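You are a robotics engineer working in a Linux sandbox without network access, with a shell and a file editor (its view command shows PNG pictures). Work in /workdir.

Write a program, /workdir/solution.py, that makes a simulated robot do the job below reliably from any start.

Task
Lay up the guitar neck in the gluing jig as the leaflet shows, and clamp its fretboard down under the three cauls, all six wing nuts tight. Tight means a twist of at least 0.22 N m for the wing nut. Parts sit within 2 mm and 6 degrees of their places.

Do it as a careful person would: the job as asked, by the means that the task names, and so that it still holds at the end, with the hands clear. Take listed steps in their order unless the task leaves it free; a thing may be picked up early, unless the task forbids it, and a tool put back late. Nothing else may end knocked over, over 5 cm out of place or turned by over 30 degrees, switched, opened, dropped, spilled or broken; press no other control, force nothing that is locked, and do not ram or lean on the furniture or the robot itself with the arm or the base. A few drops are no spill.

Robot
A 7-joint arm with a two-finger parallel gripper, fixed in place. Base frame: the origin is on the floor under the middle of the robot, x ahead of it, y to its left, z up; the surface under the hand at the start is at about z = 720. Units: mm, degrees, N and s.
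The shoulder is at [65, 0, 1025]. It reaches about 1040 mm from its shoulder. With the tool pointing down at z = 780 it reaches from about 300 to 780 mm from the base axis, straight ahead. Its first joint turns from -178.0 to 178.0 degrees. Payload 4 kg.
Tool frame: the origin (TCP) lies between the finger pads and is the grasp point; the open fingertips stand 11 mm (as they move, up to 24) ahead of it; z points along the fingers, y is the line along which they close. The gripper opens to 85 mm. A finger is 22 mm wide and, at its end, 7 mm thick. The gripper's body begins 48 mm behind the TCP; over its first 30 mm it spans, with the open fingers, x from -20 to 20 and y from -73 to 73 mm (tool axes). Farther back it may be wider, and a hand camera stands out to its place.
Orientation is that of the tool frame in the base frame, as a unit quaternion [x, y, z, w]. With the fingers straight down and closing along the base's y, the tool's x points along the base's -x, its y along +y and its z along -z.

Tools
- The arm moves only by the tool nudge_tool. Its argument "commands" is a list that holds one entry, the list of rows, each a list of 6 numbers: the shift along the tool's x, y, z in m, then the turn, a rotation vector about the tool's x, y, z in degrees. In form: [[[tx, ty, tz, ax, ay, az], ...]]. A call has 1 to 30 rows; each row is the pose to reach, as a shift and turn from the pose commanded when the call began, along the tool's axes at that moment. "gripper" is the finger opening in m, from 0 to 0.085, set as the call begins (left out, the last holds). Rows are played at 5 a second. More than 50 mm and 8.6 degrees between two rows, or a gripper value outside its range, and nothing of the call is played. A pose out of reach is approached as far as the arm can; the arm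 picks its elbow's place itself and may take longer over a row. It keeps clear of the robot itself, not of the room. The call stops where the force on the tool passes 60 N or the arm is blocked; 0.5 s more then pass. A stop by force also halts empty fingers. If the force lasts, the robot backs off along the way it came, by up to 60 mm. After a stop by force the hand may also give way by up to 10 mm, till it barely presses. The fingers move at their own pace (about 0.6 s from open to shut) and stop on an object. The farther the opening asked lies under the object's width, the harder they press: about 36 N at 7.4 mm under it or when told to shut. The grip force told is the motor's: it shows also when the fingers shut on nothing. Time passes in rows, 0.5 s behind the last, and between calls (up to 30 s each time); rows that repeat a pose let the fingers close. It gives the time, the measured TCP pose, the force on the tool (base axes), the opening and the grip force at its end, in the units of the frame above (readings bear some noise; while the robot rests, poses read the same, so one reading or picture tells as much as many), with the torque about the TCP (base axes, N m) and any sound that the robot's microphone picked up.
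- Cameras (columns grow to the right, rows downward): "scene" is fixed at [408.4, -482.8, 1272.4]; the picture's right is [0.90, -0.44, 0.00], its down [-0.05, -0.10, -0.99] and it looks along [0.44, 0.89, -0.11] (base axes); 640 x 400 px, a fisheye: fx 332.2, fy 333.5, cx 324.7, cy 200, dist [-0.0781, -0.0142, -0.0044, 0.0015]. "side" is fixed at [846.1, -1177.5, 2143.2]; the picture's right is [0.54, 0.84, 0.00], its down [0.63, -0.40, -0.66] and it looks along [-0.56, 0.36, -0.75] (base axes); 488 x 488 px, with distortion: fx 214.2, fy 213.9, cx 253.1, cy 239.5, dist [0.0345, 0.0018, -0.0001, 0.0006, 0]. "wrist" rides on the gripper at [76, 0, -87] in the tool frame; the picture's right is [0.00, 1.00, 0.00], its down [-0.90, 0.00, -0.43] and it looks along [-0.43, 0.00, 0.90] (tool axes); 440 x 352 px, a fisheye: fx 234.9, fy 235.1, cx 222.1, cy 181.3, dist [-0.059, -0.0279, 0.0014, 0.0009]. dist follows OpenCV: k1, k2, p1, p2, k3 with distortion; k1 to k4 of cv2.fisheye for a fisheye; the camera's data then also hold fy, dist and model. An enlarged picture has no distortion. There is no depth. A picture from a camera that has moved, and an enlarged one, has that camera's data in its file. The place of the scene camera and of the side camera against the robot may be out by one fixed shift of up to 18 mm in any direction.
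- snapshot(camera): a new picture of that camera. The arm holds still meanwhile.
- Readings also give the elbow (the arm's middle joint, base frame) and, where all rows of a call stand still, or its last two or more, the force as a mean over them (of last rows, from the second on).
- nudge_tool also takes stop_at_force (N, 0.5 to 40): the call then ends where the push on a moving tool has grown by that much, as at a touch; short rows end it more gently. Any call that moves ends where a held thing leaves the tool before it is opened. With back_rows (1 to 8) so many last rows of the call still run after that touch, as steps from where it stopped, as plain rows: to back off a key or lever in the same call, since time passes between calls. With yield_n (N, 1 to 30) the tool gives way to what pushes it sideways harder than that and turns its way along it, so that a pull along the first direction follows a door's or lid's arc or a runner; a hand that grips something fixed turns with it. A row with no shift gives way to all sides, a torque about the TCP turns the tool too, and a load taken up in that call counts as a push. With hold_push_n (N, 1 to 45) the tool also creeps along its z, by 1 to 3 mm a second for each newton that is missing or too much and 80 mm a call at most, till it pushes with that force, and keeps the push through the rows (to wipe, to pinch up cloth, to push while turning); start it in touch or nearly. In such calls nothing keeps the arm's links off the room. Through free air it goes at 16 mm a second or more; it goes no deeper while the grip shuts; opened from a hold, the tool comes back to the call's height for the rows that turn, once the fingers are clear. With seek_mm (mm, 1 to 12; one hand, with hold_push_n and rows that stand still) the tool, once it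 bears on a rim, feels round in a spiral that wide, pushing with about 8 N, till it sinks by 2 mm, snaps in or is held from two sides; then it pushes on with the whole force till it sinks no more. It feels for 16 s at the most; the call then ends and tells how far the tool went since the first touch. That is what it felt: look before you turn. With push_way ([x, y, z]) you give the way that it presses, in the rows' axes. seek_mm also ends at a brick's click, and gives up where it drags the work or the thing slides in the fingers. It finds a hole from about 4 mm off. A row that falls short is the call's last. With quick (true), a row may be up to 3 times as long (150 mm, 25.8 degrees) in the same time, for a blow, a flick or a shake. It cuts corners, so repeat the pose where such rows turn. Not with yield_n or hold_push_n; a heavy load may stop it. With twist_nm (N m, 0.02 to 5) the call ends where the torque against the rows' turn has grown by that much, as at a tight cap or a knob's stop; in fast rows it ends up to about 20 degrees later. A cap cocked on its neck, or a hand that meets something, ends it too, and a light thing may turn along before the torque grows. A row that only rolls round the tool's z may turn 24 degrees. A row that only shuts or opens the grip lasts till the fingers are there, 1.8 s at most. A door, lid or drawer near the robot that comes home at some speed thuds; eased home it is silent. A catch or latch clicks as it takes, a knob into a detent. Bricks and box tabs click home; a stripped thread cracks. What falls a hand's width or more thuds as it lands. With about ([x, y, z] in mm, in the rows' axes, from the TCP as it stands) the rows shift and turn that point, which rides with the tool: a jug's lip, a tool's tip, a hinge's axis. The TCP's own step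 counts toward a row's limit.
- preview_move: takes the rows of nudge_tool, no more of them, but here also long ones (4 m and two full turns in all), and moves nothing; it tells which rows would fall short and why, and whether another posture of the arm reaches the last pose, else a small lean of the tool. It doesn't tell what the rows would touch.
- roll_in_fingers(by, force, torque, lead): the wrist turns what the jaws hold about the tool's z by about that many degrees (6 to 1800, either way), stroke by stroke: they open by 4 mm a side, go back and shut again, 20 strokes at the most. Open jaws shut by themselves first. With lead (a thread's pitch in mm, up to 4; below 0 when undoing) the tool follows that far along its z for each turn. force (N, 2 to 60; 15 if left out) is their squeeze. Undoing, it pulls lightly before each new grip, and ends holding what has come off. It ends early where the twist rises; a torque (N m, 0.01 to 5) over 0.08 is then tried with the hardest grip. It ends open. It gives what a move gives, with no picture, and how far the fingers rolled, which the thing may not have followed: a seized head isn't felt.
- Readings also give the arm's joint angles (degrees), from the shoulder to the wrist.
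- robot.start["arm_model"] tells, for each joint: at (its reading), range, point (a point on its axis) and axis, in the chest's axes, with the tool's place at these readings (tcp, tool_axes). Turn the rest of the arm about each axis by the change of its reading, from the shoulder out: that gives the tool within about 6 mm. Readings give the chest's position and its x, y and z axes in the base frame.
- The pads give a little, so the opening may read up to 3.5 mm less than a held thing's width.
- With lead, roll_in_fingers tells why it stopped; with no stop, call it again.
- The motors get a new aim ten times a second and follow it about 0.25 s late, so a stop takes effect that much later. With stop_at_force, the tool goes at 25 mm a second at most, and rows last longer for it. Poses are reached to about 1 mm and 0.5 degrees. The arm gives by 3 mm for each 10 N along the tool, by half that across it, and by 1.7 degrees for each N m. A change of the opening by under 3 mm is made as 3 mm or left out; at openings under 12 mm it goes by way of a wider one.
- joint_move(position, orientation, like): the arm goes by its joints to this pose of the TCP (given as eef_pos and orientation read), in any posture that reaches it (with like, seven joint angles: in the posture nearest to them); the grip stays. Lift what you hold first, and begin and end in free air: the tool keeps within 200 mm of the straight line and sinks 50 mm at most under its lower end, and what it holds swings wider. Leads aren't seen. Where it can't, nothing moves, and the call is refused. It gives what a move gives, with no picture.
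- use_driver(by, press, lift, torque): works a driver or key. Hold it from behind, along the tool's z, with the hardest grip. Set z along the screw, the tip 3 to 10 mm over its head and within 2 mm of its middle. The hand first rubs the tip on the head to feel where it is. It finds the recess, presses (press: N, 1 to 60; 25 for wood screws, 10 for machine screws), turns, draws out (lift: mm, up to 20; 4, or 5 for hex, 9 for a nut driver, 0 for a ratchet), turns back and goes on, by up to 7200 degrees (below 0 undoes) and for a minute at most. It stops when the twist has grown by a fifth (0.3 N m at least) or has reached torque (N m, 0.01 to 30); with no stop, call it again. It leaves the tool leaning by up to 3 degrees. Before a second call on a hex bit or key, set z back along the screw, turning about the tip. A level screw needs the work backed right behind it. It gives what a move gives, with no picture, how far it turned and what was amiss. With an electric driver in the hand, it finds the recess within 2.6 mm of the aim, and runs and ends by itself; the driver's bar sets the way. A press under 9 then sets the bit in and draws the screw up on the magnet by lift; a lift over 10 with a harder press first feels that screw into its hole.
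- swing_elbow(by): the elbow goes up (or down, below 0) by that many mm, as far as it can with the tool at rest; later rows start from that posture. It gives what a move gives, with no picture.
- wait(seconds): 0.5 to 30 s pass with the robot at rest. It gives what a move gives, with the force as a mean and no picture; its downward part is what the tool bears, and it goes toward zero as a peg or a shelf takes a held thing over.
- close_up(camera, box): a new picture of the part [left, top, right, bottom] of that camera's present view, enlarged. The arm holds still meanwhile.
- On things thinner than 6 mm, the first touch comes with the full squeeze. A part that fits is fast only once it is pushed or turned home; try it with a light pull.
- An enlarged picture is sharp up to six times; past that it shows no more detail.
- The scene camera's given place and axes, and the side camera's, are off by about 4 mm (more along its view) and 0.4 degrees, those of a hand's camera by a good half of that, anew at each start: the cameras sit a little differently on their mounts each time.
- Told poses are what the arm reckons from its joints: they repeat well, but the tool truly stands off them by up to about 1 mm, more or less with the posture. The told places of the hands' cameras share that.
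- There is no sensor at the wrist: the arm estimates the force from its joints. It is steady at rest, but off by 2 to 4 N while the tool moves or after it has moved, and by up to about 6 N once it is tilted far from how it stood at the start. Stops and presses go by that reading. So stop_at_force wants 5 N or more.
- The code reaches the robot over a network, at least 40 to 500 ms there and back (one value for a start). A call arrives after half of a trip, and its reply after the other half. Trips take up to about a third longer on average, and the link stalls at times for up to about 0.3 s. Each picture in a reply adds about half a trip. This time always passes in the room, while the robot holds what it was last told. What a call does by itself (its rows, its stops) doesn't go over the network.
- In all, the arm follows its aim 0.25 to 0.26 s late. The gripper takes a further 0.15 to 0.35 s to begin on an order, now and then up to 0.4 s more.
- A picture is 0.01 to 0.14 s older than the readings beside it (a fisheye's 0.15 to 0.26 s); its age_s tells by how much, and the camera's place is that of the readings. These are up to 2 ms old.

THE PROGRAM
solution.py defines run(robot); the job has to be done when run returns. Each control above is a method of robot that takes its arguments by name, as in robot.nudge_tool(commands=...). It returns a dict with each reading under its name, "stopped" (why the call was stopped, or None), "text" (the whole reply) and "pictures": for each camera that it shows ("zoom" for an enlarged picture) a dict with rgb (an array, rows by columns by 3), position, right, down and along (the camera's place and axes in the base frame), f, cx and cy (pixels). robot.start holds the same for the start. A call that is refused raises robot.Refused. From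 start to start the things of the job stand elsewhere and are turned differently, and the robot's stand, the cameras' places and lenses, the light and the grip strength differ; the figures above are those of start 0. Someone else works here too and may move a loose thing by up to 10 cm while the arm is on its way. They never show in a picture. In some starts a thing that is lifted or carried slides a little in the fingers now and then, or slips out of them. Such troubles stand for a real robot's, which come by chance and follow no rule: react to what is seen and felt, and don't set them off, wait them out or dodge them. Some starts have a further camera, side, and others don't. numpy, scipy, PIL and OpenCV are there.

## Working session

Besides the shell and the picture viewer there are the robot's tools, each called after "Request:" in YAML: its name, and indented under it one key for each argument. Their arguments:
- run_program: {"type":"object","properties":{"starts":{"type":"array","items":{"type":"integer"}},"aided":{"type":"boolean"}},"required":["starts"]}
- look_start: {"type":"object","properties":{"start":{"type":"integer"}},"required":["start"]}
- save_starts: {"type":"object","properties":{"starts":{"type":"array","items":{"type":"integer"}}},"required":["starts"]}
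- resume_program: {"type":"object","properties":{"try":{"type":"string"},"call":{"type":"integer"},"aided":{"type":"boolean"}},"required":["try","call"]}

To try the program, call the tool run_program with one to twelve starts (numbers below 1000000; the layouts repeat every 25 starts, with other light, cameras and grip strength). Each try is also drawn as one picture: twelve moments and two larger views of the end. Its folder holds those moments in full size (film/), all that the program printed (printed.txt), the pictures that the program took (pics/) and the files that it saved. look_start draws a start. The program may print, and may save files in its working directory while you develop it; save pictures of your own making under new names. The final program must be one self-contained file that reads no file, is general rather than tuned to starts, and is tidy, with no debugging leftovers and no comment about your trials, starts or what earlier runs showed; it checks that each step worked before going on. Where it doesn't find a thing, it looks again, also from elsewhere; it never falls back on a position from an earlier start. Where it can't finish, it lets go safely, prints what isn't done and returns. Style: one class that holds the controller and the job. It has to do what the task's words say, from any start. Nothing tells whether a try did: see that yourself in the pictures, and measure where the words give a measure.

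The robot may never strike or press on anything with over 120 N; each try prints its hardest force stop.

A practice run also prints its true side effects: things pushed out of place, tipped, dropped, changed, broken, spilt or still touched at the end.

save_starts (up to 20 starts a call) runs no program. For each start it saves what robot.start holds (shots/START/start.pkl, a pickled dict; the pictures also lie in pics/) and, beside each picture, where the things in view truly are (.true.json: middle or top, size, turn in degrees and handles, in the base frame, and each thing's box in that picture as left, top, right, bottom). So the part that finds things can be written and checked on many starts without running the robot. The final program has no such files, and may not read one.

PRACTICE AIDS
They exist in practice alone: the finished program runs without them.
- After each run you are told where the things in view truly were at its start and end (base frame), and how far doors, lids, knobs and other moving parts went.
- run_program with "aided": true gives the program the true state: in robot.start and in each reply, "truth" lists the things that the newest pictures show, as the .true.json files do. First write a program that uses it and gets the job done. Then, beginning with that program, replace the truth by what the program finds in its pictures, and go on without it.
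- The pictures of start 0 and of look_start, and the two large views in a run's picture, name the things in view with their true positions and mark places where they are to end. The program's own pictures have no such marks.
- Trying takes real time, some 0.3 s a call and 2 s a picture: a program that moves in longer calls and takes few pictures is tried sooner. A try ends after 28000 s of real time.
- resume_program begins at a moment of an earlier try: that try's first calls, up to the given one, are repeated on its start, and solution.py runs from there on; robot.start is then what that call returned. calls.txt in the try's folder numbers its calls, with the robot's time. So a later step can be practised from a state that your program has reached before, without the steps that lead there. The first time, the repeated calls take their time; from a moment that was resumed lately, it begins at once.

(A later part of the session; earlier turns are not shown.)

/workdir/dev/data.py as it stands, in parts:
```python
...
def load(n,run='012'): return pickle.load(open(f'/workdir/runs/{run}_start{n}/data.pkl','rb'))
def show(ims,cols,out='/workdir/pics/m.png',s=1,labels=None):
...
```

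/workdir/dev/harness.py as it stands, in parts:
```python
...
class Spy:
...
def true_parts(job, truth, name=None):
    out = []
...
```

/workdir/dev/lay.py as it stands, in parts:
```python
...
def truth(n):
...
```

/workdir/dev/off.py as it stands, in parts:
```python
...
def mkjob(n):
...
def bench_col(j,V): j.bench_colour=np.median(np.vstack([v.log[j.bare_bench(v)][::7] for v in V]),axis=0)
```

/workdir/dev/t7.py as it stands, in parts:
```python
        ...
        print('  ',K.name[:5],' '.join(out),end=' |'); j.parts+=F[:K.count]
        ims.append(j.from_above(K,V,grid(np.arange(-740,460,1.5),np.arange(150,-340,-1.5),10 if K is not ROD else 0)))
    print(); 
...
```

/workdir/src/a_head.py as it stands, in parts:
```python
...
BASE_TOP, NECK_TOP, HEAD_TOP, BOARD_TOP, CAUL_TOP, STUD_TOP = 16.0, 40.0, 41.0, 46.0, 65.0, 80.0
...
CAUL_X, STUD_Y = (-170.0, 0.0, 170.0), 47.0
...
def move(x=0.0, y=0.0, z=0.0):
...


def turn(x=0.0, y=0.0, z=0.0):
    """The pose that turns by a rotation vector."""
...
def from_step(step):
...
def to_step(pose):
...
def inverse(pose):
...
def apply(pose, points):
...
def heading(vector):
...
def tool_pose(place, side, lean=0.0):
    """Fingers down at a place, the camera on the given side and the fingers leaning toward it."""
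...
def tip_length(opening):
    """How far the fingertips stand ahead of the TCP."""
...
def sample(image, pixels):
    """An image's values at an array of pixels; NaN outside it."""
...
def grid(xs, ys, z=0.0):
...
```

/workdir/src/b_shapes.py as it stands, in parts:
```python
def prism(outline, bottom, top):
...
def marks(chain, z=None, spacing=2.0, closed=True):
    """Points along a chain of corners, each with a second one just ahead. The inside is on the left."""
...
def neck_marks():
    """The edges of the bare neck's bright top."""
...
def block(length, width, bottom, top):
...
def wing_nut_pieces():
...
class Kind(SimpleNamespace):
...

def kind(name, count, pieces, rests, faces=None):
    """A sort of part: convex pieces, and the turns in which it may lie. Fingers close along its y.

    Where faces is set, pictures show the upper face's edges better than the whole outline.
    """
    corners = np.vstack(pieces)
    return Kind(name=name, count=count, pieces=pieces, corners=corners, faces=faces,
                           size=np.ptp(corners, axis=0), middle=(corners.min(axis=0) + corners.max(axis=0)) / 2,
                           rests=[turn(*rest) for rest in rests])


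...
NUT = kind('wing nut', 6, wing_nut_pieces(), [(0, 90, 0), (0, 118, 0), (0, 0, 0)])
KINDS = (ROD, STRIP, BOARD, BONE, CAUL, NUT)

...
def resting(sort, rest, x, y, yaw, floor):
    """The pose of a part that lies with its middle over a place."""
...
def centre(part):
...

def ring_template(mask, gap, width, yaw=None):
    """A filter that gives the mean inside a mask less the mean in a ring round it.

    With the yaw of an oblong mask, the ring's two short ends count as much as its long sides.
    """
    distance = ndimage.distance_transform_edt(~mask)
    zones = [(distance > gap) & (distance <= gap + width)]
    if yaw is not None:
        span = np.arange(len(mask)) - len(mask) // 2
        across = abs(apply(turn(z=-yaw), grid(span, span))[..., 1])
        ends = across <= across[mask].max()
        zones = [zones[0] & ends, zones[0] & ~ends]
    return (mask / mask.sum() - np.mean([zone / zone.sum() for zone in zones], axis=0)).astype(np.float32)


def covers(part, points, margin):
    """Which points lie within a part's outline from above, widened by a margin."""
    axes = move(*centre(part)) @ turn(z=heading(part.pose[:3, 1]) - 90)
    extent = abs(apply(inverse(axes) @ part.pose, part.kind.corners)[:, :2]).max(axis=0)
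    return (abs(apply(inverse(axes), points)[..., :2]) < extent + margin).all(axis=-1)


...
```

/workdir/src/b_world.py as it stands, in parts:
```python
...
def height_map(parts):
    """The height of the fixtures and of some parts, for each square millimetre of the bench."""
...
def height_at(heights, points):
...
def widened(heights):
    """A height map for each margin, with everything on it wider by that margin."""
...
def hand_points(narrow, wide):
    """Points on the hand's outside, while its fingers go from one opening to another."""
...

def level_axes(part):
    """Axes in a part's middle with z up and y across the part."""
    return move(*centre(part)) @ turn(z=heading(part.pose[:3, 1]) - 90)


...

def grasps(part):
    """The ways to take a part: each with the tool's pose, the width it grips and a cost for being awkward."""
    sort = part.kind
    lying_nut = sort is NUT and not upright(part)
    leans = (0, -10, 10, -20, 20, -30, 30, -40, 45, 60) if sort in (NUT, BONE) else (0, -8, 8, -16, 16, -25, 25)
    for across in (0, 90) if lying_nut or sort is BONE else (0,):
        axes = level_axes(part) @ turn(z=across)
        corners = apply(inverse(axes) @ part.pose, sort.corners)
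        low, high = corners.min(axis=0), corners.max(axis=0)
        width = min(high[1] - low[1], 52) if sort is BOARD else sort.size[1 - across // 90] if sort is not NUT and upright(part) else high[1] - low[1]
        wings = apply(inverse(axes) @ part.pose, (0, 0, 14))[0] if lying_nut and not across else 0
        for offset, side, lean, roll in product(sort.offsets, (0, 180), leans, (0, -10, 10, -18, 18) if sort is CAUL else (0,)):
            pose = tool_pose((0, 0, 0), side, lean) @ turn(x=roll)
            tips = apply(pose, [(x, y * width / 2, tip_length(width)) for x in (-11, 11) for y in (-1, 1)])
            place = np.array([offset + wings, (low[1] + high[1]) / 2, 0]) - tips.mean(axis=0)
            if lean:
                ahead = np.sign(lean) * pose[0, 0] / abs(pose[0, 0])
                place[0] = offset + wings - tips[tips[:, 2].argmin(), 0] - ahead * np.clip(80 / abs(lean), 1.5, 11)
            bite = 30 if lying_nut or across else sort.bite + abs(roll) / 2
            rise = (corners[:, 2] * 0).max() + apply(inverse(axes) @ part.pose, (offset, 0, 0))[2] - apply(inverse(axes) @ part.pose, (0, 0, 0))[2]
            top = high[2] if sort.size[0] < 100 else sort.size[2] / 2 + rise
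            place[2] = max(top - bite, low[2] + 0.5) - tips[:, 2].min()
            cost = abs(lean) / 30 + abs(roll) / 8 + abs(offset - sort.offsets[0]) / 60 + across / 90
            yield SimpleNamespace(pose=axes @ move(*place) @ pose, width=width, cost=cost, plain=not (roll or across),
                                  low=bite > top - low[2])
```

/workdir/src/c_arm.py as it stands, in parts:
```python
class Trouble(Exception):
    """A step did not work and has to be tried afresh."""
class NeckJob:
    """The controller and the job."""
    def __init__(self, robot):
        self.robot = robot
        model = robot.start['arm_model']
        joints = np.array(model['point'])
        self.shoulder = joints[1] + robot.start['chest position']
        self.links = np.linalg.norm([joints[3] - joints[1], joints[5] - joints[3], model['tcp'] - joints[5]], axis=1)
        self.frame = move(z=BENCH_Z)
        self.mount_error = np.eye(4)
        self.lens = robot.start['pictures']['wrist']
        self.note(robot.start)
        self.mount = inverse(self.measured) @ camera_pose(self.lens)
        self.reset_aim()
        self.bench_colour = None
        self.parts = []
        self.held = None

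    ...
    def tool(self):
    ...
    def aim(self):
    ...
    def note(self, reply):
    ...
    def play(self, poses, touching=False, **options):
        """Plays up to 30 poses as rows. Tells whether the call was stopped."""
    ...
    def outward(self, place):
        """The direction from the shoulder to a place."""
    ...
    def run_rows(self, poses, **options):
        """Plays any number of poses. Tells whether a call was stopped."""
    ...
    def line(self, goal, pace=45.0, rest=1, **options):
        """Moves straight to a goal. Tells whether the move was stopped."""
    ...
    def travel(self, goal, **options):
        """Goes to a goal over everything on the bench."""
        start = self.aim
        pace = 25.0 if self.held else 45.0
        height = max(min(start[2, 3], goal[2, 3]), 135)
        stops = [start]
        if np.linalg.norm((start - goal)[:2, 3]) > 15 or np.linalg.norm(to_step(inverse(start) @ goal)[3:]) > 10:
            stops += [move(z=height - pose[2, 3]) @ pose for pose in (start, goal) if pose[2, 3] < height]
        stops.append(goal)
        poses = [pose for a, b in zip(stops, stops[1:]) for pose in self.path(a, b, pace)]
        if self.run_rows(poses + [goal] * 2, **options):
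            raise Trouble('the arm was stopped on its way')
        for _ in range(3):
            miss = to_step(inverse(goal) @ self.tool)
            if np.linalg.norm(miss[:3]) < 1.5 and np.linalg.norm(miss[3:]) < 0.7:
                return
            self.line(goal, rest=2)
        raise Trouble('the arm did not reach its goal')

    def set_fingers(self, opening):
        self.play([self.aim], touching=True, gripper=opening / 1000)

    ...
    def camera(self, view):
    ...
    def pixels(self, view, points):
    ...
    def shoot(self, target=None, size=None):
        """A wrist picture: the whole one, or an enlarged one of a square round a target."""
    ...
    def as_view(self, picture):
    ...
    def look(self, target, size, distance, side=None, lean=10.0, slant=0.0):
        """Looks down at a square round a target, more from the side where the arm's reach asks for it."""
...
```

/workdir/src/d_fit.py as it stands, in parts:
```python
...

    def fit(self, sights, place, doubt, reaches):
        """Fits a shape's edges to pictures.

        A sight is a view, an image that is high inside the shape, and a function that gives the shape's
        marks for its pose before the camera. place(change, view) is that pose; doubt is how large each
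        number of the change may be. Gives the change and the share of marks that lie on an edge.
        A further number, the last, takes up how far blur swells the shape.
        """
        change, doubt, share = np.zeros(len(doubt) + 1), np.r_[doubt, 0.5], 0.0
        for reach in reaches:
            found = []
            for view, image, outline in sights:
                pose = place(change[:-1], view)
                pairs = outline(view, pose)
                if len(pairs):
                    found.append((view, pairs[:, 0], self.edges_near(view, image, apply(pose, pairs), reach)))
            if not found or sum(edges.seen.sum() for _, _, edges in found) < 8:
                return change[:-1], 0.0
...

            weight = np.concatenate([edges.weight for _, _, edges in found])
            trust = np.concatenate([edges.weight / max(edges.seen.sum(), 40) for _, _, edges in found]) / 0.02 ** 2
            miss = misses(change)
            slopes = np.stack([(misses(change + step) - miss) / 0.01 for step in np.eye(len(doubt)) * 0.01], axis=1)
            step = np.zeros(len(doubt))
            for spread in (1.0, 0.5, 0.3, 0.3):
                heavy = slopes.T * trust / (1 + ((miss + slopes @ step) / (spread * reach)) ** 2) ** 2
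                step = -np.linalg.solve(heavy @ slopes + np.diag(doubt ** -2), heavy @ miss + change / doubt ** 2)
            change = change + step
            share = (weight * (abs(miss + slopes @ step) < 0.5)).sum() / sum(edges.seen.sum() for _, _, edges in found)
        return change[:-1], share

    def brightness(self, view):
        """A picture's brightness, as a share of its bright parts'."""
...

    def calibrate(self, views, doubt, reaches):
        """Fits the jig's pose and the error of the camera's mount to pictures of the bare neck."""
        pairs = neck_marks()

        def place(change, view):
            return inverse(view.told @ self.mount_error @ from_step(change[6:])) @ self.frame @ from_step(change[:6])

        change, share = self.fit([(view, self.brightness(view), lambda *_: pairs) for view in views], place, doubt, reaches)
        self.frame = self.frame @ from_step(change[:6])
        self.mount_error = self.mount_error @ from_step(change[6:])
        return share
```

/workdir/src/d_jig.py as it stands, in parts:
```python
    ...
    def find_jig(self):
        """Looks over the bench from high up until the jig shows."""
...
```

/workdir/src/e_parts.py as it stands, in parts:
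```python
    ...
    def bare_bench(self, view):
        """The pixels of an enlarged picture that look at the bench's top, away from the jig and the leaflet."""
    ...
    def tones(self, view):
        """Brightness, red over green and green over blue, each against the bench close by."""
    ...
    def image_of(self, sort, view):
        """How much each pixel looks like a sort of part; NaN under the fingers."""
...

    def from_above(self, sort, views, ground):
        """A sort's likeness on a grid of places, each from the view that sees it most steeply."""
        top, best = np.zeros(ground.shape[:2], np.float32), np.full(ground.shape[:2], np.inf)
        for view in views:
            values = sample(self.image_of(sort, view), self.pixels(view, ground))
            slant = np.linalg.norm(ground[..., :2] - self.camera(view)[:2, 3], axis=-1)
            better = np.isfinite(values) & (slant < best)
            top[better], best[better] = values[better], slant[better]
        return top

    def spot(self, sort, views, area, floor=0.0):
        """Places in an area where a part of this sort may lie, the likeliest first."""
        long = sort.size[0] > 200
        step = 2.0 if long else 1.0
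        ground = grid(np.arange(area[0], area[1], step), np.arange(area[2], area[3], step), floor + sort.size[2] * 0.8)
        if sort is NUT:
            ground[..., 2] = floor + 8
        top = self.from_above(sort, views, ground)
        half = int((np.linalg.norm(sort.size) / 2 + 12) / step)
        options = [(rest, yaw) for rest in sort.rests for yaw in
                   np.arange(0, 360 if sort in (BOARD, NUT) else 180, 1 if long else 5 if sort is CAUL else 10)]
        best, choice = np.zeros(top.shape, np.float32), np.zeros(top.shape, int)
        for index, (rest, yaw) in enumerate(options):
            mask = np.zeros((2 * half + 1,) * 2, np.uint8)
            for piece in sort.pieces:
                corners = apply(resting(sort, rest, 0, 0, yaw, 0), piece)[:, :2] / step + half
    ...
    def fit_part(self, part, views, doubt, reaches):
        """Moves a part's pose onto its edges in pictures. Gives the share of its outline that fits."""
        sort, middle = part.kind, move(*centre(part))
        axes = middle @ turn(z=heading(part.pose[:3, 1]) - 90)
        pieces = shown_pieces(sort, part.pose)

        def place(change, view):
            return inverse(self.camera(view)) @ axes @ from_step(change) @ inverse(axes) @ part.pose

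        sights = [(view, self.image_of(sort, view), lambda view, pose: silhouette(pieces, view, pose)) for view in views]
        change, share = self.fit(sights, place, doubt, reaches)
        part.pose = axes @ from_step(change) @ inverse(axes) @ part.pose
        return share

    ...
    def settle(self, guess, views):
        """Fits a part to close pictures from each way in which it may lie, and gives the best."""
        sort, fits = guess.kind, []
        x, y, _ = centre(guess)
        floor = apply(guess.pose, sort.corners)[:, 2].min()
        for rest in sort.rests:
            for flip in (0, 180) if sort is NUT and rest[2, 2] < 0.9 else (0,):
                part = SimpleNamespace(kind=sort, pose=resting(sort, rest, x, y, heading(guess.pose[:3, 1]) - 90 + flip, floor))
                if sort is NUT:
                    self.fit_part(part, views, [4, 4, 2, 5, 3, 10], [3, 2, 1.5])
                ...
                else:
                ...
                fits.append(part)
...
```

```bash
cd /workdir && python3 - <<'E'
def sub(f,a,b,c=1):
    s=open(f).read(); assert a in s,(f,a); open(f,'w').write(s.replace(a,b,c))
s=open('src/b_world.py').read(); s=s[:s.index('def level_axes')]
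s+='''def grasps(part):
    """The ways to take a part: each with the tool's pose, the width it grips and a cost for being awkward."""
    sort = part.kind
    lying_nut = sort is NUT and not upright(part)
    rolls = (0, -10, 10, -18, 18) if sort is CAUL else (0,)
    leans = (0, -10, 10, -20, 20, -30, 30, -40, 40, 60) if sort in (NUT, BONE) else (0, -8, 8, -16, 16, -25, 25)
    for across, offset in product((0, 90) if lying_nut or sort is BONE else (0,), sort.offsets):
        axes = level_axes(part) @ turn(z=across)
        skin = apply(inverse(axes) @ part.pose, sort.skin)
        middle = apply(inverse(axes) @ part.pose, WING_TIPS)[0] if lying_nut and not across else offset
        between = skin[abs(skin[:, 0] - middle) < 11 + 20 * across / 90 * (sort is BONE)]
        low, high = between.min(axis=0), between.max(axis=0)
        width = high[1] - low[1]
        for side, lean, roll in product((0, 180), leans, rolls):
            pose = tool_pose((0, 0, 0), side, lean) @ turn(x=roll)
            tips = apply(pose, [(x, y * width / 2, tip_length(width)) for x in (-11, 11) for y in (-1, 1)])
            x, y, _ = tips.mean(axis=0)
            if lean:
                x = tips[tips[:, 2].argmin(), 0] + np.sign(pose[0, 2]) * np.clip(80 / abs(lean), 1.5, 11)
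            depth = max(high[2] - (30 if lying_nut or across else sort.bite + abs(roll) / 2), low[2] + 0.5)
            pose = axes @ move(middle - x, (low[1] + high[1]) / 2 - y, depth - tips[:, 2].min()) @ pose
            cost = abs(lean) / 30 + abs(roll) / 8 + abs(offset - sort.offsets[0]) / 80 + across / 90
            yield SimpleNamespace(pose=pose, width=width, cost=cost, square=not (roll or across),
                                  upright=not (roll or lean), scraping=depth < low[2] + 1)


'''
open('src/b_world.py','w').write(s)
s=open('src/b_shapes.py').read()
a=s.index('def kind('); b=s.index('KINDS =')
s=s[:a]+'''def kind(name, count, pieces, rests, bite, offsets=(0,), faces=False):
    """A sort of part: its convex pieces, and the turns in which it may lie.

    The fingers close along its y, at one of the offsets from its middle, with their tips as far under
    its top as the bite. Where faces is set, pictures show the upper face better than the whole outline.
    """
    corners = np.vstack(pieces)
    skin = np.vstack([marks(ring, spacing=1.0)[:, 0] for piece in pieces for ring in np.split(piece, 2)])
    return Kind(name=name, count=count, pieces=pieces, corners=corners, skin=skin, size=np.ptp(corners, axis=0),
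                middle=(corners.min(axis=0) + corners.max(axis=0)) / 2, rests=[turn(*rest) for rest in rests],
                bite=bite, offsets=offsets, faces=faces)


ROD = kind('truss rod', 1, [block(402, 6.2, 0, 9)], [(0, 0, 0)], 4.5, (-20, -35, -50, 0, 25, 45))
STRIP = kind('carbon strip', 2, [block(380, 4.9, 0, 9)], [(0, 0, 0)], 4.5, (0, -20, 20, -38, 38, -60, 60))
BOARD = kind('fretboard', 1, [prism([(-229, -22), (229, -28), (229, 28), (-229, 22)], 0, 6)], [(0, 0, 0)], 4.8,
             (12, 20, 28, 40, -36, -50))
BONE = kind('bone nut', 1, [block(44, 6, 0, 12)], [(0, 0, 0)], 5.0, (0, -8, 8), faces=True)
CAUL = kind('caul', 3, [block(118, 22, 0, 19)], [(0, 0, 0)], 11.0, (0, -10, 10, -25, 25, -40, 40), faces=True)
NUT = kind('wing nut', 6, wing_nut_pieces(), [(0, 90, 0), (0, 118, 0), (0, 0, 0)], 13.0)
WING_TIPS = (0, 0, 14)
'''+s[b:]
s=s.replace("KINDS = (ROD, STRIP, BOARD, BONE, CAUL, NUT)","KINDS = (BOARD, ROD, STRIP, CAUL, NUT, BONE)")
s=s.replace('''def ring_template(''','''def bottom(part):
    return apply(part.pose, part.kind.corners)[:, 2].min()


def upright(part):
    return part.pose[2, 2] > 0.9


def level_axes(part):
    """Axes in a part's middle with z up and y across the part."""
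    return move(*centre(part)) @ turn(z=heading(part.pose[:3, 1]) - 90)


def ring_template(''')
s=s.replace("    axes = move(*centre(part)) @ turn(z=heading(part.pose[:3, 1]) - 90)\n    extent","    axes = level_axes(part)\n    extent")
open('src/b_shapes.py','w').write(s)
sub('src/e_parts.py','''        sort, middle = part.kind, move(*centre(part))
        axes = middle @ turn(z=heading(part.pose[:3, 1]) - 90)
''','''        sort, axes = part.kind, level_axes(part)
''')
sub('src/e_parts.py','floor = apply(guess.pose, sort.corners)[:, 2].min()','floor = bottom(guess)')
sub('src/c_arm.py','''        self.parts = []
''','''        self.parts, self.placed, self.doubtful = [], [], []
''')
sub('src/c_arm.py','''                return
            self.line(goal, rest=2)''','''                return self.raise_elbow()
            self.line(goal, rest=2)''')
sub('src/c_arm.py','''    def set_fingers(''','''    def raise_elbow(self):
        """The arm's elbow drifts sideways on long ways; the reckoning of postures wants it up."""
        if abs(self.reply['joint angles'][2]) > 25:
            self.note(self.robot.swing_elbow(by=200))

    def set_fingers(''')
s=open('src/d_jig.py').read()
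s+='''
    def align_jig(self, views):
        """Shifts the jig's pose to where the neck's edges match the pictures best."""
        pairs = neck_marks()[::2]
        inward = (pairs[:, 1] - pairs[:, 0])[:, [1, 0, 2]] * [-15, 15, 0]
        corner = np.array([-290, -80])
        ground = grid(np.arange(600) + corner[0], np.arange(160) + corner[1], NECK_TOP)
        top = self.from_above([view.log.mean(axis=-1) for view in views], views, ground)
        shifts = grid(np.arange(-34, 35), np.arange(-20, 21)).reshape(-1, 1, 3)
        best = -1.0, None
        for yaw in np.arange(-3, 3.1, 0.25):
            inner, outer = (sample(top, (apply(turn(z=yaw), pairs[:, 0] + sign * inward) + shifts)[..., :2] - corner)
                            for sign in (1, -1))
            match = np.nanmean(np.clip(inner - outer, -0.3, 0.3), axis=1)
            if match.max() > best[0]:
                best = match.max(), move(*shifts[match.argmax(), 0]) @ turn(z=yaw)
        self.frame = self.frame @ best[1]

    def measure_jig(self):
        """Measures the jig's pose and the camera's mount: by pictures from several sides, and by touch."""
        self.align_jig([self.look((x, -10, 10), 310, 330, side=90) for x in (-150, 150)])
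        views = []
        for x, side, lean, distance in ((190, 90, 10, 260), (-195, 90, 10, 260), (-195, 180, 0, 170), (-195, 0, 20, 170),
                                        (0, 90, 0, 170), (190, 0, 0, 170), (190, 180, 20, 170)):
            views.append(self.look((x, 0, NECK_TOP), 130, distance, side, lean))
            if len(views) > 1:
                self.calibrate(views, 1.0)
        heights = [self.feel(x, 0, NECK_TOP, 7) for x in (100, -100)]
        self.frame = self.frame @ move(z=np.mean(heights) - NECK_TOP)
        if self.calibrate(views, 0.01) < 0.7 or np.ptp(heights) > 2:
            raise Trouble('the neck does not show where the jig seemed to be')
'''
open('src/d_jig.py','w').write(s)
sub('src/e_parts.py','''    def from_above(self, sort, views, ground):
        """A sort's likeness on a grid of places, each from the view that sees it most steeply."""''','''    def from_above(self, images, views, ground):
        """Images' values on a grid of places, each from the view that sees it most steeply."""''')
sub('src/e_parts.py','''        for view in views:
            values = sample(self.image_of(sort, view), self.pixels(view, ground))''','''        for image, view in zip(images, views):
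            values = sample(image, self.pixels(view, ground))''')
sub('src/e_parts.py','top = self.from_above(sort, views, ground)','top = self.from_above([self.image_of(sort, view) for view in views], views, ground)')
sub('dev/t7.py','j.from_above(K,V,','j.from_above([j.image_of(K,v) for v in V],V,')
s=open('src/d_fit.py').read()
a=s.index('    def calibrate(')
s=s[:a]+'''    def calibrate(self, views, height_doubt):
        """Fits the jig's pose and the error of the camera's mount to pictures of the bare neck."""
        pairs = neck_marks()

        def place(change, view):
            return inverse(view.told @ self.mount_error @ from_step(change[6:])) @ self.frame @ from_step(change[:6])

        sights = [(view, self.brightness(view), lambda *_: pairs) for view in views]
        doubt = [5, 5, height_doubt, 0.02, 0.02, 1, 2.5, 2.5, 5, 0.25, 0.25, 0.25]
        known = np.r_[0, 0, 0, 0, 0, 0, to_step(self.mount_error)]
        change, share = self.fit(sights, place, doubt, [4, 4, 3, 2, 1, 0.6, 0.6], known)
        self.frame = self.frame @ from_step(change[:6])
        self.mount_error = self.mount_error @ from_step(change[6:])
        return share

'''
s=s.replace('def fit(self, sights, place, doubt, reaches):','def fit(self, sights, place, doubt, reaches, spent=0.0):')
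s=s.replace('''number of the change may be. Gives''','''number of the change, with what earlier fits have spent of it, may be. Gives''')
s=s.replace('''        change, doubt, share = np.zeros(len(doubt) + 1), np.r_[doubt, 0.5], 0.0
''','''        change, spent, share = np.zeros(len(doubt) + 1), np.r_[np.zeros(len(doubt)) + spent, 0], 0.0
        doubt = np.r_[doubt, 0.5]
''')
s=s.replace('heavy @ miss + change / doubt ** 2)','heavy @ miss + (change + spent) / doubt ** 2)')
open('src/d_fit.py','w').write(s)
E
cat >> src/e_parts.py <<'E'
    def survey(self, shift=0.0):
        """Looks over the whole bench for the parts that are still loose."""
        places = [(x + shift, y) for y, way in ((-10, 1), (-200, -1)) for x in (290, 10, -250, -510)[::way]]
        views = [self.look((x, y, 10), 310, 330, side=90) for x, y in places]
        if self.bench_colour is None:
            self.bench_colour = np.median(np.vstack([view.log[self.bare_bench(view)][::7] for view in views]), axis=0)
        self.parts, self.doubtful = list(self.placed), []
        for sort in KINDS:
            wanted = sort.count - sum(part.kind is sort for part in self.placed)
            if wanted:
                found = self.spot(sort, views, (-660, 460, -340, 150), 8 if sort.size[0] > 200 else 0)
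                self.parts += found[:wanted]
                self.doubtful += found[wanted:]

    def close_views(self, guess):
        sort, middle = guess.kind, centre(guess)
        if sort.size[0] > 200:
            side = self.outward(middle)
            ends = apply(guess.pose, [(sign * (sort.size[0] / 2 - 20), 0, sort.size[2]) for sign in (-1, 1)])
            return [self.look(end, 130, 210, side) for end in ends]
        size = sort.size[0] + 45
        return [self.look(middle, size, 170 + size / 3),
                self.look(middle, size, 170 + size / 3, self.outward(middle) + 60, 25, 25)]

    def measure(self, guess):
        """The part that lies at or near a guess, from close pictures; None if it does not show."""
        sort, views = guess.kind, self.close_views(guess)
        part = self.settle(guess, views)
        if part.share < 0.55 or part.score < 0.3:
            return None
        if sort is ROD:
            self.face_rod(part, views)
        others = height_map([other for other in self.parts if other is not guess and bottom(other) < bottom(part) - 4])
        skin = apply(part.pose, sort.skin)
        sunk = np.percentile(height_at(others, skin) - skin[:, 2], 99.5)
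        if abs(sunk) < 4:
            if sort is not NUT or upright(part):
                part.pose = level_axes(part) @ move(*-sort.middle)
                skin = apply(part.pose, sort.skin)
                sunk = np.percentile(height_at(others, skin) - skin[:, 2], 99.5)
            part.pose = move(z=sunk) @ part.pose
            self.fit_part(part, views, [1, 1, 0.01, 0.01, 0.01, 1], [1, 0.6])
        self.parts = [other for other in self.parts if other is not guess] + [part]
        return part

    def face_rod(self, rod, views):
        """Turns a rod's pose so that its brass block is at its -x end."""
        brass = []
        for sign in (-1, 1):
            block_top = apply(rod.pose, grid(sign * np.arange(204, 217), np.arange(-3, 4), 9))
            images = [(view.tones[0] + view.tones[1] + view.tones[2]).astype(np.float32) for view in views]
            brass.append(self.from_above(images, views, block_top).mean())
        if brass[1] > brass[0]:
            rod.pose = rod.pose @ turn(z=180)

    def locate(self, sort):
        """The loose part of a sort that is easiest to take, measured from close by."""
        for attempt, shift in enumerate((0, 0, 45, -45)):
            if attempt:
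                self.survey(shift)
            loose = [part for part in self.parts if part.kind is sort and not any(part is other for other in self.placed)]
            loose.sort(key=lambda part: min([grasp.cost for grasp in self.free_grasps(part)], default=99))
            for guess in loose + [part for part in self.doubtful if part.kind is sort] if attempt else loose[:1]:
                part = self.measure(guess)
                if part:
                    return part
        raise Trouble(f'no {sort.name} was found')

E
cat > src/f_plan.py <<'E'
    # ------------------------------------------------------------------ planning

    def obstacles(self, part):
        return widened(height_map([other for other in self.parts if other is not part]))

    def awkwardness(self, pose, width, opening, obstacles, slack=0.0):
        """What a pose of the hand costs, and how far it has to be raised to be clear; None if it cannot be."""
        strain = self.strain(pose)
        if strain > 1:
            return None
        points = apply(pose, hand_points(round(width), round(opening)))
        sunk = (height_at(obstacles, points) - points[:, 2] + np.clip(points[:, 2] - points[:, 2].min() - 15, 0, 5)).max(axis=1)
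        clear = np.flatnonzero(sunk <= slack + 0.1)
        if not len(clear):
            return None
        return strain ** 2 + 0.25 * clear[0] ** 2, max(sunk[clear[0]], 0)

    def free_grasps(self, part):
        """The grasps for which there is room, with the opening to come in by, the cheapest first."""
        obstacles, free = self.obstacles(part), []
        for grasp in grasps(part):
            options = [(found[0] + extra, grasp.width + room) for room, extra in ((14, 0), (8, 0.4), (5, 1))
                       if (found := self.awkwardness(grasp.pose, grasp.width, grasp.width + room, obstacles))]
            if options:
                cost, grasp.opening = min(options)
                grasp.cost += cost
                free.append(grasp)
        return sorted(free, key=lambda grasp: grasp.cost)

    def plan(self, part, options, goals, slack):
        """The cheapest of some grasps with one of some goals for the part; None if no pair will do."""
        obstacles, best = self.obstacles(part), None
        for grasp in options:
            if best and grasp.cost >= best.cost:
                break
            for goal in goals:
                pose = goal @ inverse(part.pose) @ grasp.pose
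                if pose[2, 2] < -0.4 and (found := self.awkwardness(pose, grasp.width, grasp.width + 9, obstacles, slack)):
                    cost = grasp.cost + found[0] + found[1] / 10 + (1 + pose[2, 2])
                    if not best or cost < best.cost:
                        best = SimpleNamespace(grasp=grasp, goal=goal, cost=cost)
        return best

    def spare_places(self, part, rest):
        """Poses, in a given rest, on free bench that the arm reaches with ease."""
        heights, poses = self.obstacles(part)[0], []
        for x, y, yaw in product((-75, -125, -25), (-170, -210, -130), range(0, 360, 30)):
            pose = resting(part.kind, rest, x, y, yaw, 0)
            if height_at(heights, apply(pose, part.kind.skin * [1.3, 1.3, 1])).max() == 0:
                poses.append(pose)
        return poses

E
cat > src/g_handle.py <<'E'
    # ------------------------------------------------------------------ handling parts

    def lower(self, goal, pace=8.0, guard=18.0):
        """Moves the hand to a goal at which it may press lightly. Gives how far short of it the hand stays."""
        self.line(goal, pace, rest=2, touching=True, stop_at_force=guard)
        return self.tool[2, 3] - goal[2, 3]

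    def rise(self, height):
        if self.line(move(z=height) @ self.aim, 12.0):
            raise Trouble('the hand was held back as it rose')

    def feel(self, x, y, height, depth=4.0):
        """The height at which the shut fingertips touch, at a place where about a height is expected."""
        pose = min((tool_pose((x, y, height + tip_length(0)), side) for side in (90, -90)), key=self.strain)
        self.travel(move(z=16) @ pose, gripper=0.0)
        self.lower(move(z=-depth) @ pose, 4.0)
        touched = self.tool[2, 3] - tip_length(0)
        self.rise(20)
        return touched

    def holds(self):
        return -4.5 < self.gap - self.held.width < 2 and self.gap > 0.7

    def take(self, part, grasp):
        """Takes a part by a grasp, after a last look at it, and lifts it."""
        sort, grip = part.kind, inverse(grasp.pose) @ part.pose
        self.travel(move(z=32) @ grasp.pose, gripper=grasp.opening / 1000)
        before = part.pose
        target = apply(grasp.pose, (0, 0, 20)) if sort.size[0] > 200 else centre(part)
        share = self.fit_part(part, [self.shoot(target, min(sort.size[0], 100) + 35)], [1, 1, 0.01, 0.01, 0.01, 0.3 if sort.size[0] > 200 else 1], [2, 1, 0.6])
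        print('   last look', round(share, 2), to_step(inverse(before) @ part.pose).round(2))
        if share < 0.4:
            raise Trouble(f'the {sort.name} is no longer where it was')
        pose = part.pose @ inverse(grip)
        if grasp.scraping:
            self.lower(move(z=-4) @ pose, 6.0)
            if abs(self.tool[2, 3] - pose[2, 3] + 0.8) > 3:
                raise Trouble(f'the fingers did not get down beside the {sort.name}')
            pose = move(z=self.tool[2, 3] - pose[2, 3] + 0.3) @ pose
            self.play([pose] * 2, touching=True)
        elif self.line(pose, 8.0, rest=2, stop_at_force=12) or abs(self.tool[2, 3] - pose[2, 3]) > 1.5:
            raise Trouble(f'the fingers did not get down beside the {sort.name}')
        self.set_fingers(max(grasp.width - 10, 0))
        shift = inverse(self.tool)[:3, :3] @ (pose[:3, 3] - self.tool[:3, 3])
        self.held = SimpleNamespace(part=part, grip=move(shift[0], 0, shift[2]) @ grip, width=grasp.width, home=pose)
        if not self.holds():
            raise Trouble(f'the fingers did not shut on the {sort.name}')
        self.rise(25)

    def carry(self, pose):
        """Brings the part in the hand to a pose."""
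        self.travel(pose @ inverse(self.held.grip))
        if not self.holds():
            raise Trouble(f'the {self.held.part.kind.name} has slipped out')

    def let_go(self, pose):
        """Opens the hand on a part that now has a pose, and goes up."""
        self.held.part.pose = pose
        self.set_fingers(min(self.gap + 12, 85))
        self.held = None
        self.rise(35)

    def set_down(self, pose):
        self.carry(move(z=14) @ pose)
        self.lower(move(z=-2.5) @ pose @ inverse(self.held.grip), 3.0)
        self.play([move(z=self.tool[2, 3] - self.aim[2, 3]) @ self.aim] * 2, touching=True)
        self.let_go(pose)

    def fetch(self, sort, goals, slack=0.0):
        """Takes a part of a sort in such a way that it can go to one of the goals, and gives that goal.

        A part that lies badly for that is first stood on a spare place, or else just moved there.
        """
        part = self.locate(sort)
        for _ in range(5):
            options = self.free_grasps(part)
            fitting = [grasp for grasp in options if grasp.square and (grasp.upright or sort is not NUT)]
            plan = self.plan(part, fitting, goals, slack) if upright(part) else None
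            if plan:
                self.take(part, plan.grasp)
                return plan.goal
            as_it_lies = inverse(level_axes(part)) @ part.pose
            for rest in [np.eye(4)] + sort.rests[:1] + [as_it_lies]:
                plan = plan or self.plan(part, options, self.spare_places(part, rest), 4.0)
            if not plan:
                raise Trouble(f'the hand has no room to take the {sort.name}')
            self.take(part, plan.grasp)
            self.set_down(plan.goal)
            part = self.measure(part) or self.locate(sort)
        raise Trouble(f'the {sort.name} does not come to lie well')

E
cat > src/h_job.py <<'E'
    # ------------------------------------------------------------------ the steps of the job

    def press_part(self, poses):
        """Plays poses of the part in the hand, which may touch. Gives the pose at which it ends."""
        if self.run_rows([pose @ inverse(self.held.grip) for pose in poses + poses[-1:]], touching=True, stop_at_force=25):
            raise Trouble(f'the {self.held.part.kind.name} met something')
        return self.tool @ self.held.grip

    def finish(self, goal):
        self.placed.append(self.held.part)
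        self.let_go(goal)

    def lay_in_channel(self, sort, x, y):
        """Dips a bar's heel end into its channel, slides it to the channel's end and lays it down."""
        seat = move(x, y, NECK_TOP - sort.size[2])
        goal = self.fetch(sort, [seat] if sort is ROD else [seat, seat @ turn(z=180)], 5.5)
        heel = seat @ move(x=sort.size[0] / 2)

        def dipped(along, across, up, pitch=2.0, yaw=0.0):
            return move(along, across, up) @ heel @ turn(y=pitch, z=yaw) @ inverse(heel) @ goal

        self.carry(dipped(-6, 0, 16))
        for sway in (1.5, 3.0):
            self.press_part([dipped(-6, 0, up) for up in (12, 9, 7, 5)]
                            + [dipped(-6, sway * np.sin(phase), 5) for phase in np.linspace(0, 2 * np.pi, 24)])
            for along in (4, 8):
                end = self.press_part([dipped(step, 0, 5) for step in np.arange(along - 8, along + 1, 2)])
                end = (end @ inverse(dipped(0, 0, 5)) @ heel)[0, 3] - heel[0, 3]
                print('   along', along, round(end, 2), self.reply['wrist_force'])
                if along - end > 1.5:
                    break
            else:
                self.press_part([dipped(along, 0, 14), dipped(-6, 0, 14)])
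                continue
            break
        else:
            raise Trouble(f'the {sort.name} did not find its channel')
        along, up = end - 1.5, sort.bite - 2
        shares = np.linspace(0, 1, 25)
        end = self.press_part([dipped(along, 0, 5 + (up - 5) * share, 2 - 2 * share, 0.2 * np.sin(4 * np.pi * share)) for share in shares])
        print('   end', to_step(inverse(goal) @ end).round(2), self.reply['wrist_force'])
        if end[2, 3] - goal[2, 3] > sort.bite + 1.5:
            raise Trouble(f'the {sort.name} did not go down into its channel')
        self.finish(goal)
        print('   feel', [round(self.feel(x + along, y, NECK_TOP), 2) for along in (-175, 175)])

    def work_in(self, goal, entry, end, offsets):
        """Lowers the part in the hand through an entry to an end, both heights over its goal.

        Where it rests on the entry, it tries the next of some offsets: x, y and a turn about z.
        """
        for x, y, yaw in offsets:
            pose = move(x, y) @ goal @ turn(z=yaw)
            height = self.press_part([move(z=up) @ pose for up in (entry + 1.5, entry + 1.5, entry - 1, entry - 3.5)])[2, 3] - goal[2, 3]
            print('   poke', x, y, yaw, round(height, 2), self.reply['wrist_force'])
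            if height < entry - 2:
                self.lower(move(z=end - 3) @ pose @ inverse(self.held.grip), 3.0, 12)
                height = (self.tool @ self.held.grip)[2, 3] - goal[2, 3]
                print('   down', round(height, 2), self.reply['wrist_force'])
                if height < end + 1.2:
                    return
            self.line(move(z=entry + 1.5) @ pose @ inverse(self.held.grip), 5.0, rest=0, touching=True)
        raise Trouble(f'the {self.held.part.kind.name} does not go into its place')

    def lay_board(self):
        goal = self.fetch(BOARD, [move(7.95, 0, NECK_TOP)], 0.0)
        self.carry(move(z=12) @ goal)
        self.work_in(goal, 4, 0, search(1.1, 2.4, 0.3))
        self.finish(goal)
        print('   feel', [round(self.feel(x, 0, BOARD_TOP), 2) for x in (-195, 210)])

    def stand_bone(self):
        goal = self.fetch(BONE, [move(-224.8, 0, 37) @ turn(z=yaw) for yaw in (90, -90)], 5.0)
        self.carry(move(z=18) @ goal)
        self.work_in(goal, 9, 2, [(x, 0, 0) for x in (0, -0.7, 0.7, -1.4, 1.4, -2.1, 2.1)])
        self.finish(goal)

    def lay_caul(self, x):
        goal = self.fetch(CAUL, [move(x, 0, BOARD_TOP) @ turn(z=yaw) for yaw in (90, -90)])
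        self.carry(move(z=44) @ goal)
        self.work_in(goal, STUD_TOP - BOARD_TOP, 0, search(1.8, 4, 2.0))
        self.finish(goal)

E
cat >> src/b_world.py <<'E'
def search(spacing, reach, yaw=0.0):
    """Offsets in x, y and yaw round an aim, the nearest first."""
    steps = range(-4, 5)
    offsets = [(spacing * (i + j / 2), spacing * j * 0.866, yaw * k) for i in steps for j in steps for k in ((0, -1, 1) if yaw else (0,))]
    distance = [np.linalg.norm([x, y, spacing * 1.2 * bool(turned)]) for x, y, turned in offsets]
    return [offsets[index] for index in np.argsort(distance, kind='stable') if distance[index] <= reach]


E
cat > dev/exp_a.py <<'E'
def run(robot):
    spy = Spy(robot); job = NeckJob(spy); spy.job = job
    def say(t): print(f'== {t} call {spy.n} t={spy.clock}', flush=True)
    try:
        job.find_jig(); job.measure_jig(); say('jig'); print(to_step(job.frame), to_step(job.mount_error))
        job.survey(); say('survey')
        pickle.dump((job.frame, job.mount_error, job.bench_colour), open('cal.pkl', 'wb'))
        job.lay_in_channel(ROD, 5.7, 0); say('rod')
        job.lay_in_channel(STRIP, 10, 14); say('strip')
        job.lay_in_channel(STRIP, 10, -14); say('strip')
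        job.lay_board(); say('board')
        job.stand_bone(); say('bone')
        for x in CAUL_X: job.lay_caul(x); say('caul')
    except Exception: traceback.print_exc(file=__import__('sys').stdout)
    say('end')
    job.shoot()
    for p in true_parts(job, spy.truth): print(p[0][:6], p[1].round(1), round(p[2], 1), p[3])
E
cat > dev/t12.py <<'E'
exec(open('/workdir/dev/off.py').read())
import time
cal=pickle.load(open('/workdir/dev/cal.pkl','rb'))
G={ROD:([move(5.7,0,31)],5.5),STRIP:([move(10,14,31)@turn(z=a) for a in (0,180)],5.5),BOARD:([move(7.95,0,40)],0),BONE:([move(-224.8,0,37)@turn(z=a) for a in (90,-90)],5),CAUL:([move(-170,0,46)@turn(z=a) for a in (90,-90)],0),NUT:([move(170,47,65)@turn(z=a) for a in range(0,360,30)],0)}
def desc(j,p,pl):
    g=inverse(level_axes(p))@pl.grasp.pose; lean=np.degrees(np.arccos(-g[2,2])); q=pl.goal@inverse(p.pose)@pl.grasp.pose
    return f'c{pl.cost:.1f} x{g[0,3]:.0f} l{lean:.0f}>{np.degrees(np.arccos(min(-q[2,2],1))):.0f} o{pl.grasp.opening-pl.grasp.width:.0f} w{pl.grasp.width:.0f}'
for n in map(int,sys.argv[1:]):
    d=load(n); j=mkjob(n); j.frame,j.mount_error=cal[n]; V=[j.as_view(d[f'sur{k}']['picture']) for k in range(8)]; bench_col(j,V)
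    f=j.frame; j.frame=d['frame']; j.align_jig(V[1:3]); print('start',n,'align',to_step(inverse(f)@j.frame)[[0,1,5]]); j.frame=f
    for K in KINDS: j.parts+=j.spot(K,V,(-660,460,-340,150),floor=8 if K.size[0]>200 else 0)[:K.count]
    t0=time.time()
    for K in (ROD,STRIP,BOARD,BONE,CAUL,NUT):
        out=[]; L=[p for p in j.parts if p.kind is K]
        while L:
            L.sort(key=lambda p:min([g.cost for g in j.free_grasps(p)],default=99)); p=L.pop(0)
            o=j.free_grasps(p); pl=j.plan(p,[g for g in o if g.square and (g.upright or K is not NUT)],*G[K]) if upright(p) else None; tag=''
            if not pl:
                for tag,rest in (('UP ',np.eye(4)),('LIE ',K.rests[0]),('MOVE ',inverse(level_axes(p))@p.pose)):
                    pl=j.plan(p,o,j.spare_places(p,rest),4)
                    if pl: break
            out.append(tag+desc(j,p,pl) if pl else f'NONE{centre(p).round()} {len(o)}')
            j.parts=[q for q in j.parts if q is not p]
        if K in (BONE,NUT,CAUL) or n==0 or 'NONE' in str(out): print('  ',K.name[:5],' | '.join(out))
    print('   time',round(time.time()-t0))
E
python3 dev/t12.py 0 1 2 3 4 5 > /tmp/a.txt 2>&1 & python3 dev/t12.py 6 7 8 9 10 11 > /tmp/b.txt 2>&1; wait; cat /tmp/a.txt /tmp/b.txt
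```

```text
start 0 align [ 0.14 -0.06  0.02]
   truss c0.9 x-22 l8>8 o14 w6
   carbo c0.8 x-20 l0>0 o14 w5 | c0.9 x-20 l0>0 o14 w5
   fretb c0.9 x20 l0>0 o14 w51
   bone  c0.1 x0 l0>0 o14 w6
   caul c0.1 x-0 l0>0 o14 w22 | c0.1 x0 l0>0 o14 w22 | c0.1 x0 l0>0 o14 w22
   wing  UP c2.1 x12 l40>50 o14 w38 | UP c2.2 x12 l40>50 o14 w38 | UP c2.7 x12 l40>50 o14 w38 | UP c2.3 x12 l40>50 o14 w38 | LIE c2.0 x-1 l20>20 o14 w17 | NONE[-308.  -72.    7.] 0
   time 10
start 1 align [-0.27 -0.22  0.11]
   bone  c0.6 x0 l0>0 o14 w6
   caul c0.4 x0 l0>0 o14 w22 | c0.4 x-0 l0>0 o14 w22 | c0.4 x-2 l8>8 o14 w22
   wing  UP c2.0 x12 l40>50 o14 w38 | LIE c1.0 x3 l10>10 o14 w38 | UP c2.9 x9 l30>60 o14 w38 | NONE[-395. -154.    7.] 0 | NONE[-377. -240.    7.] 0 | NONE[-202.  -82.    7.] 0
   time 9
start 2 align [-0.22  0.07  0.1 ]
   bone  c0.3 x0 l0>0 o14 w6
   caul c0.3 x0 l0>0 o14 w22 | c0.4 x-0 l0>0 o14 w22 | c0.8 x-2 l8>8 o14 w22
   wing  LIE c0.7 x3 l10>10 o14 w38 | UP c2.6 x12 l40>50 o14 w38 | LIE c1.1 x3 l20>20 o14 w38 | LIE c2.1 x-1 l20>20 o14 w17 | NONE[-342. -156.    7.] 0 | NONE[-378.  -78.    7.] 0
   time 9
start 3 align [-0.53 -0.45 -0.01]
   bone  c0.3 x0 l0>0 o14 w6
   caul c0.2 x-0 l0>0 o14 w22 | c0.6 x0 l0>0 o14 w22 | c0.8 x2 l8>8 o14 w22
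   wing  LIE c0.7 x3 l10>10 o14 w38 | UP c2.6 x12 l40>50 o14 w38 | LIE c1.6 x-1 l30>30 o14 w38 | NONE[-399.  -81.    7.] 0 | NONE[-401. -238.    7.] 0 | NONE[-333. -222.    7.] 0
   time 9
start 4 align [-0.04 -0.51  0.02]
   bone  c1.9 x2 l20>20 o14 w6
   caul c0.0 x0 l0>0 o14 w22 | c0.3 x2 l8>8 o14 w22 | c0.4 x-0 l0>0 o14 w22
   wing  LIE c0.4 x5 l10>10 o14 w38 | LIE c0.5 x4 l0>0 o14 w38 | UP c1.9 x12 l40>50 o14 w38 | UP c2.4 x12 l40>50 o14 w38 | UP c1.8 x12 l40>50 o14 w38 | LIE c0.5 x3 l10>10 o14 w38
   time 9
start 5 align [ 0.53 -0.31  0.09]
   bone  c0.5 x-1 l10>10 o14 w6
   caul c0.4 x10 l0>0 o14 w22 | c0.7 x0 l0>0 o8 w22 | c0.3 x-2 l8>8 o14 w22
   wing  LIE c0.0 x4 l0>0 o14 w38 | LIE c0.0 x4 l0>0 o14 w38 | UP c2.5 x12 l40>50 o14 w38 | LIE c0.6 x4 l0>0 o14 w38 | LIE c1.0 x4 l0>0 o14 w38 | NONE[-424. -128.    7.] 0
   time 10
start 6 align [-0.08 -0.18  0.01]
   bone  c0.2 x0 l0>0 o14 w6
   caul c0.1 x0 l0>0 o14 w22 | c0.3 x0 l0>0 o14 w22 | c0.3 x-2 l8>8 o14 w22
   wing  UP c2.3 x12 l40>50 o14 w38 | UP c3.3 x9 l30>60 o14 w38 | UP c2.6 x12 l40>50 o14 w38 | LIE c2.3 x-1 l20>20 o14 w17 | NONE[-354. -148.    7.] 0 | NONE[-407. -155.    7.] 0
   time 9
start 7 align [-0.44 -0.29 -0.17]
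   bone  UP c2.5 x0 l20>20 o14 w44
   caul c0.2 x0 l0>0 o14 w22 | c0.9 x-10 l0>0 o14 w22 | c0.9 x-2 l8>8 o14 w22
   wing  LIE c0.4 x3 l10>10 o14 w38 | UP c3.0 x12 l40>50 o8 w38 | UP c2.9 x12 l40>50 o14 w38 | UP c2.7 x9 l30>60 o14 w38 | UP c2.4 x12 l40>50 o14 w38 | LIE c1.4 x-1 l30>30 o14 w38
   time 8
start 8 align [-0.36 -0.13  0.05]
   bone  NONE[-24. -69.   6.] 0
   caul c0.1 x-0 l0>0 o14 w22 | c0.2 x-0 l0>0 o14 w22 | c0.3 x0 l0>0 o14 w22
   wing  UP c2.4 x9 l30>60 o14 w38 | UP c3.3 x9 l30>60 o14 w38 | LIE c1.0 x3 l20>20 o14 w38 | UP c1.9 x12 l40>50 o14 w38 | LIE c1.8 x-1 l10>10 o14 w17 | NONE[-390. -242.    7.] 0
   time 9
start 9 align [-0.14  0.72 -0.02]
   bone  c0.9 x1 l10>10 o14 w6
   caul c0.2 x0 l0>0 o14 w22 | c0.3 x0 l0>0 o14 w22 | c0.4 x-0 l0>0 o14 w22
   wing  UP c3.0 x9 l30>60 o14 w38 | LIE c0.6 x4 l0>0 o14 w38 | LIE c1.7 x3 l20>20 o14 w38 | LIE c1.5 x3 l20>20 o14 w38 | LIE c4.7 x-1 l60>60 o14 w17 | NONE[-382. -218.    7.] 0
   time 9
start 10 align [-0.06 -0.3   0.  ]
   bone  c0.6 x-1 l10>10 o14 w6
   caul c0.4 x-2 l8>8 o14 w22 | c0.6 x0 l0>0 o14 w22 | c0.6 x0 l0>0 o14 w22
   wing  LIE c0.5 x4 l0>0 o14 w38 | LIE c0.6 x3 l10>10 o14 w38 | UP c1.9 x12 l40>50 o14 w38 | UP c2.5 x12 l40>50 o14 w38 | NONE[-383. -150.    7.] 0 | NONE[-387.  -78.    7.] 0
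   time 9
start 11 align [-0.05  0.85 -0.03]
   bone  c0.3 x0 l0>0 o14 w6
   caul c0.1 x-0 l0>0 o14 w22 | c0.4 x-0 l0>0 o14 w22 | c0.3 x0 l0>0 o14 w22
   wing  UP c2.4 x12 l40>50 o14 w38 | UP c2.7 x12 l40>50 o14 w38 | UP c2.1 x12 l40>50 o14 w38 | LIE c1.9 x9 l30>30 o14 w38 | NONE[-342. -215.    7.] 0 | NONE[-406. -153.    7.] 0
   time 9
```

```bash
cd /workdir && cat > dev/t13.py <<'E'
exec(open('/workdir/dev/off.py').read())
cal=pickle.load(open('/workdir/dev/cal.pkl','rb'))
C={0:[(-308,-72)],1:[(-395,-154),(-377,-240),(-202,-82)],2:[(-342,-156),(-378,-78)],3:[(-399,-81),(-401,-238),(-333,-222)],5:[(-424,-128)],6:[(-354,-148),(-407,-155)],8:[(-24,-69),(-390,-242)],9:[(-382,-218)],10:[(-383,-150),(-387,-78)],11:[(-342,-215),(-406,-153)]}
ims=[];L=[]
for n in C:
    d=load(n); j=mkjob(n); j.frame,j.mount_error=cal[n]; V=[j.as_view(v['picture']) for k,v in d.items() if k[:3] in ('sur','win','bon')]
    for x,y in C[n]:
        def q(v):
            p=j.pixels(v,[x,y,7]); c=j.camera(v)[:3,3]
            return (1e4 if not (60<p[0]<380 and 60<p[1]<380) else 0)+np.linalg.norm(c-[x,y,7])/v.picture['f']*1000+np.linalg.norm(c[:2]-[x,y])*2
        v=min(V,key=q); G=grid(np.arange(x-40,x+40,.3),np.arange(y+40,y-40,-.3),7)
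        ims.append(sample(v.picture['rgb'].astype(np.float32),j.pixels(v,G))); t=min(truth(n),key=lambda t:np.linalg.norm(apply(inverse(j.frame),t['centre'])-[x,y,7]))
        L.append(f"{n} {x},{y} t{t['tilt']} z{t['centre'][2]-720:.0f}")
show(ims,5,labels=L)
E
python3 dev/t13.py
```

```text
(no output)
```

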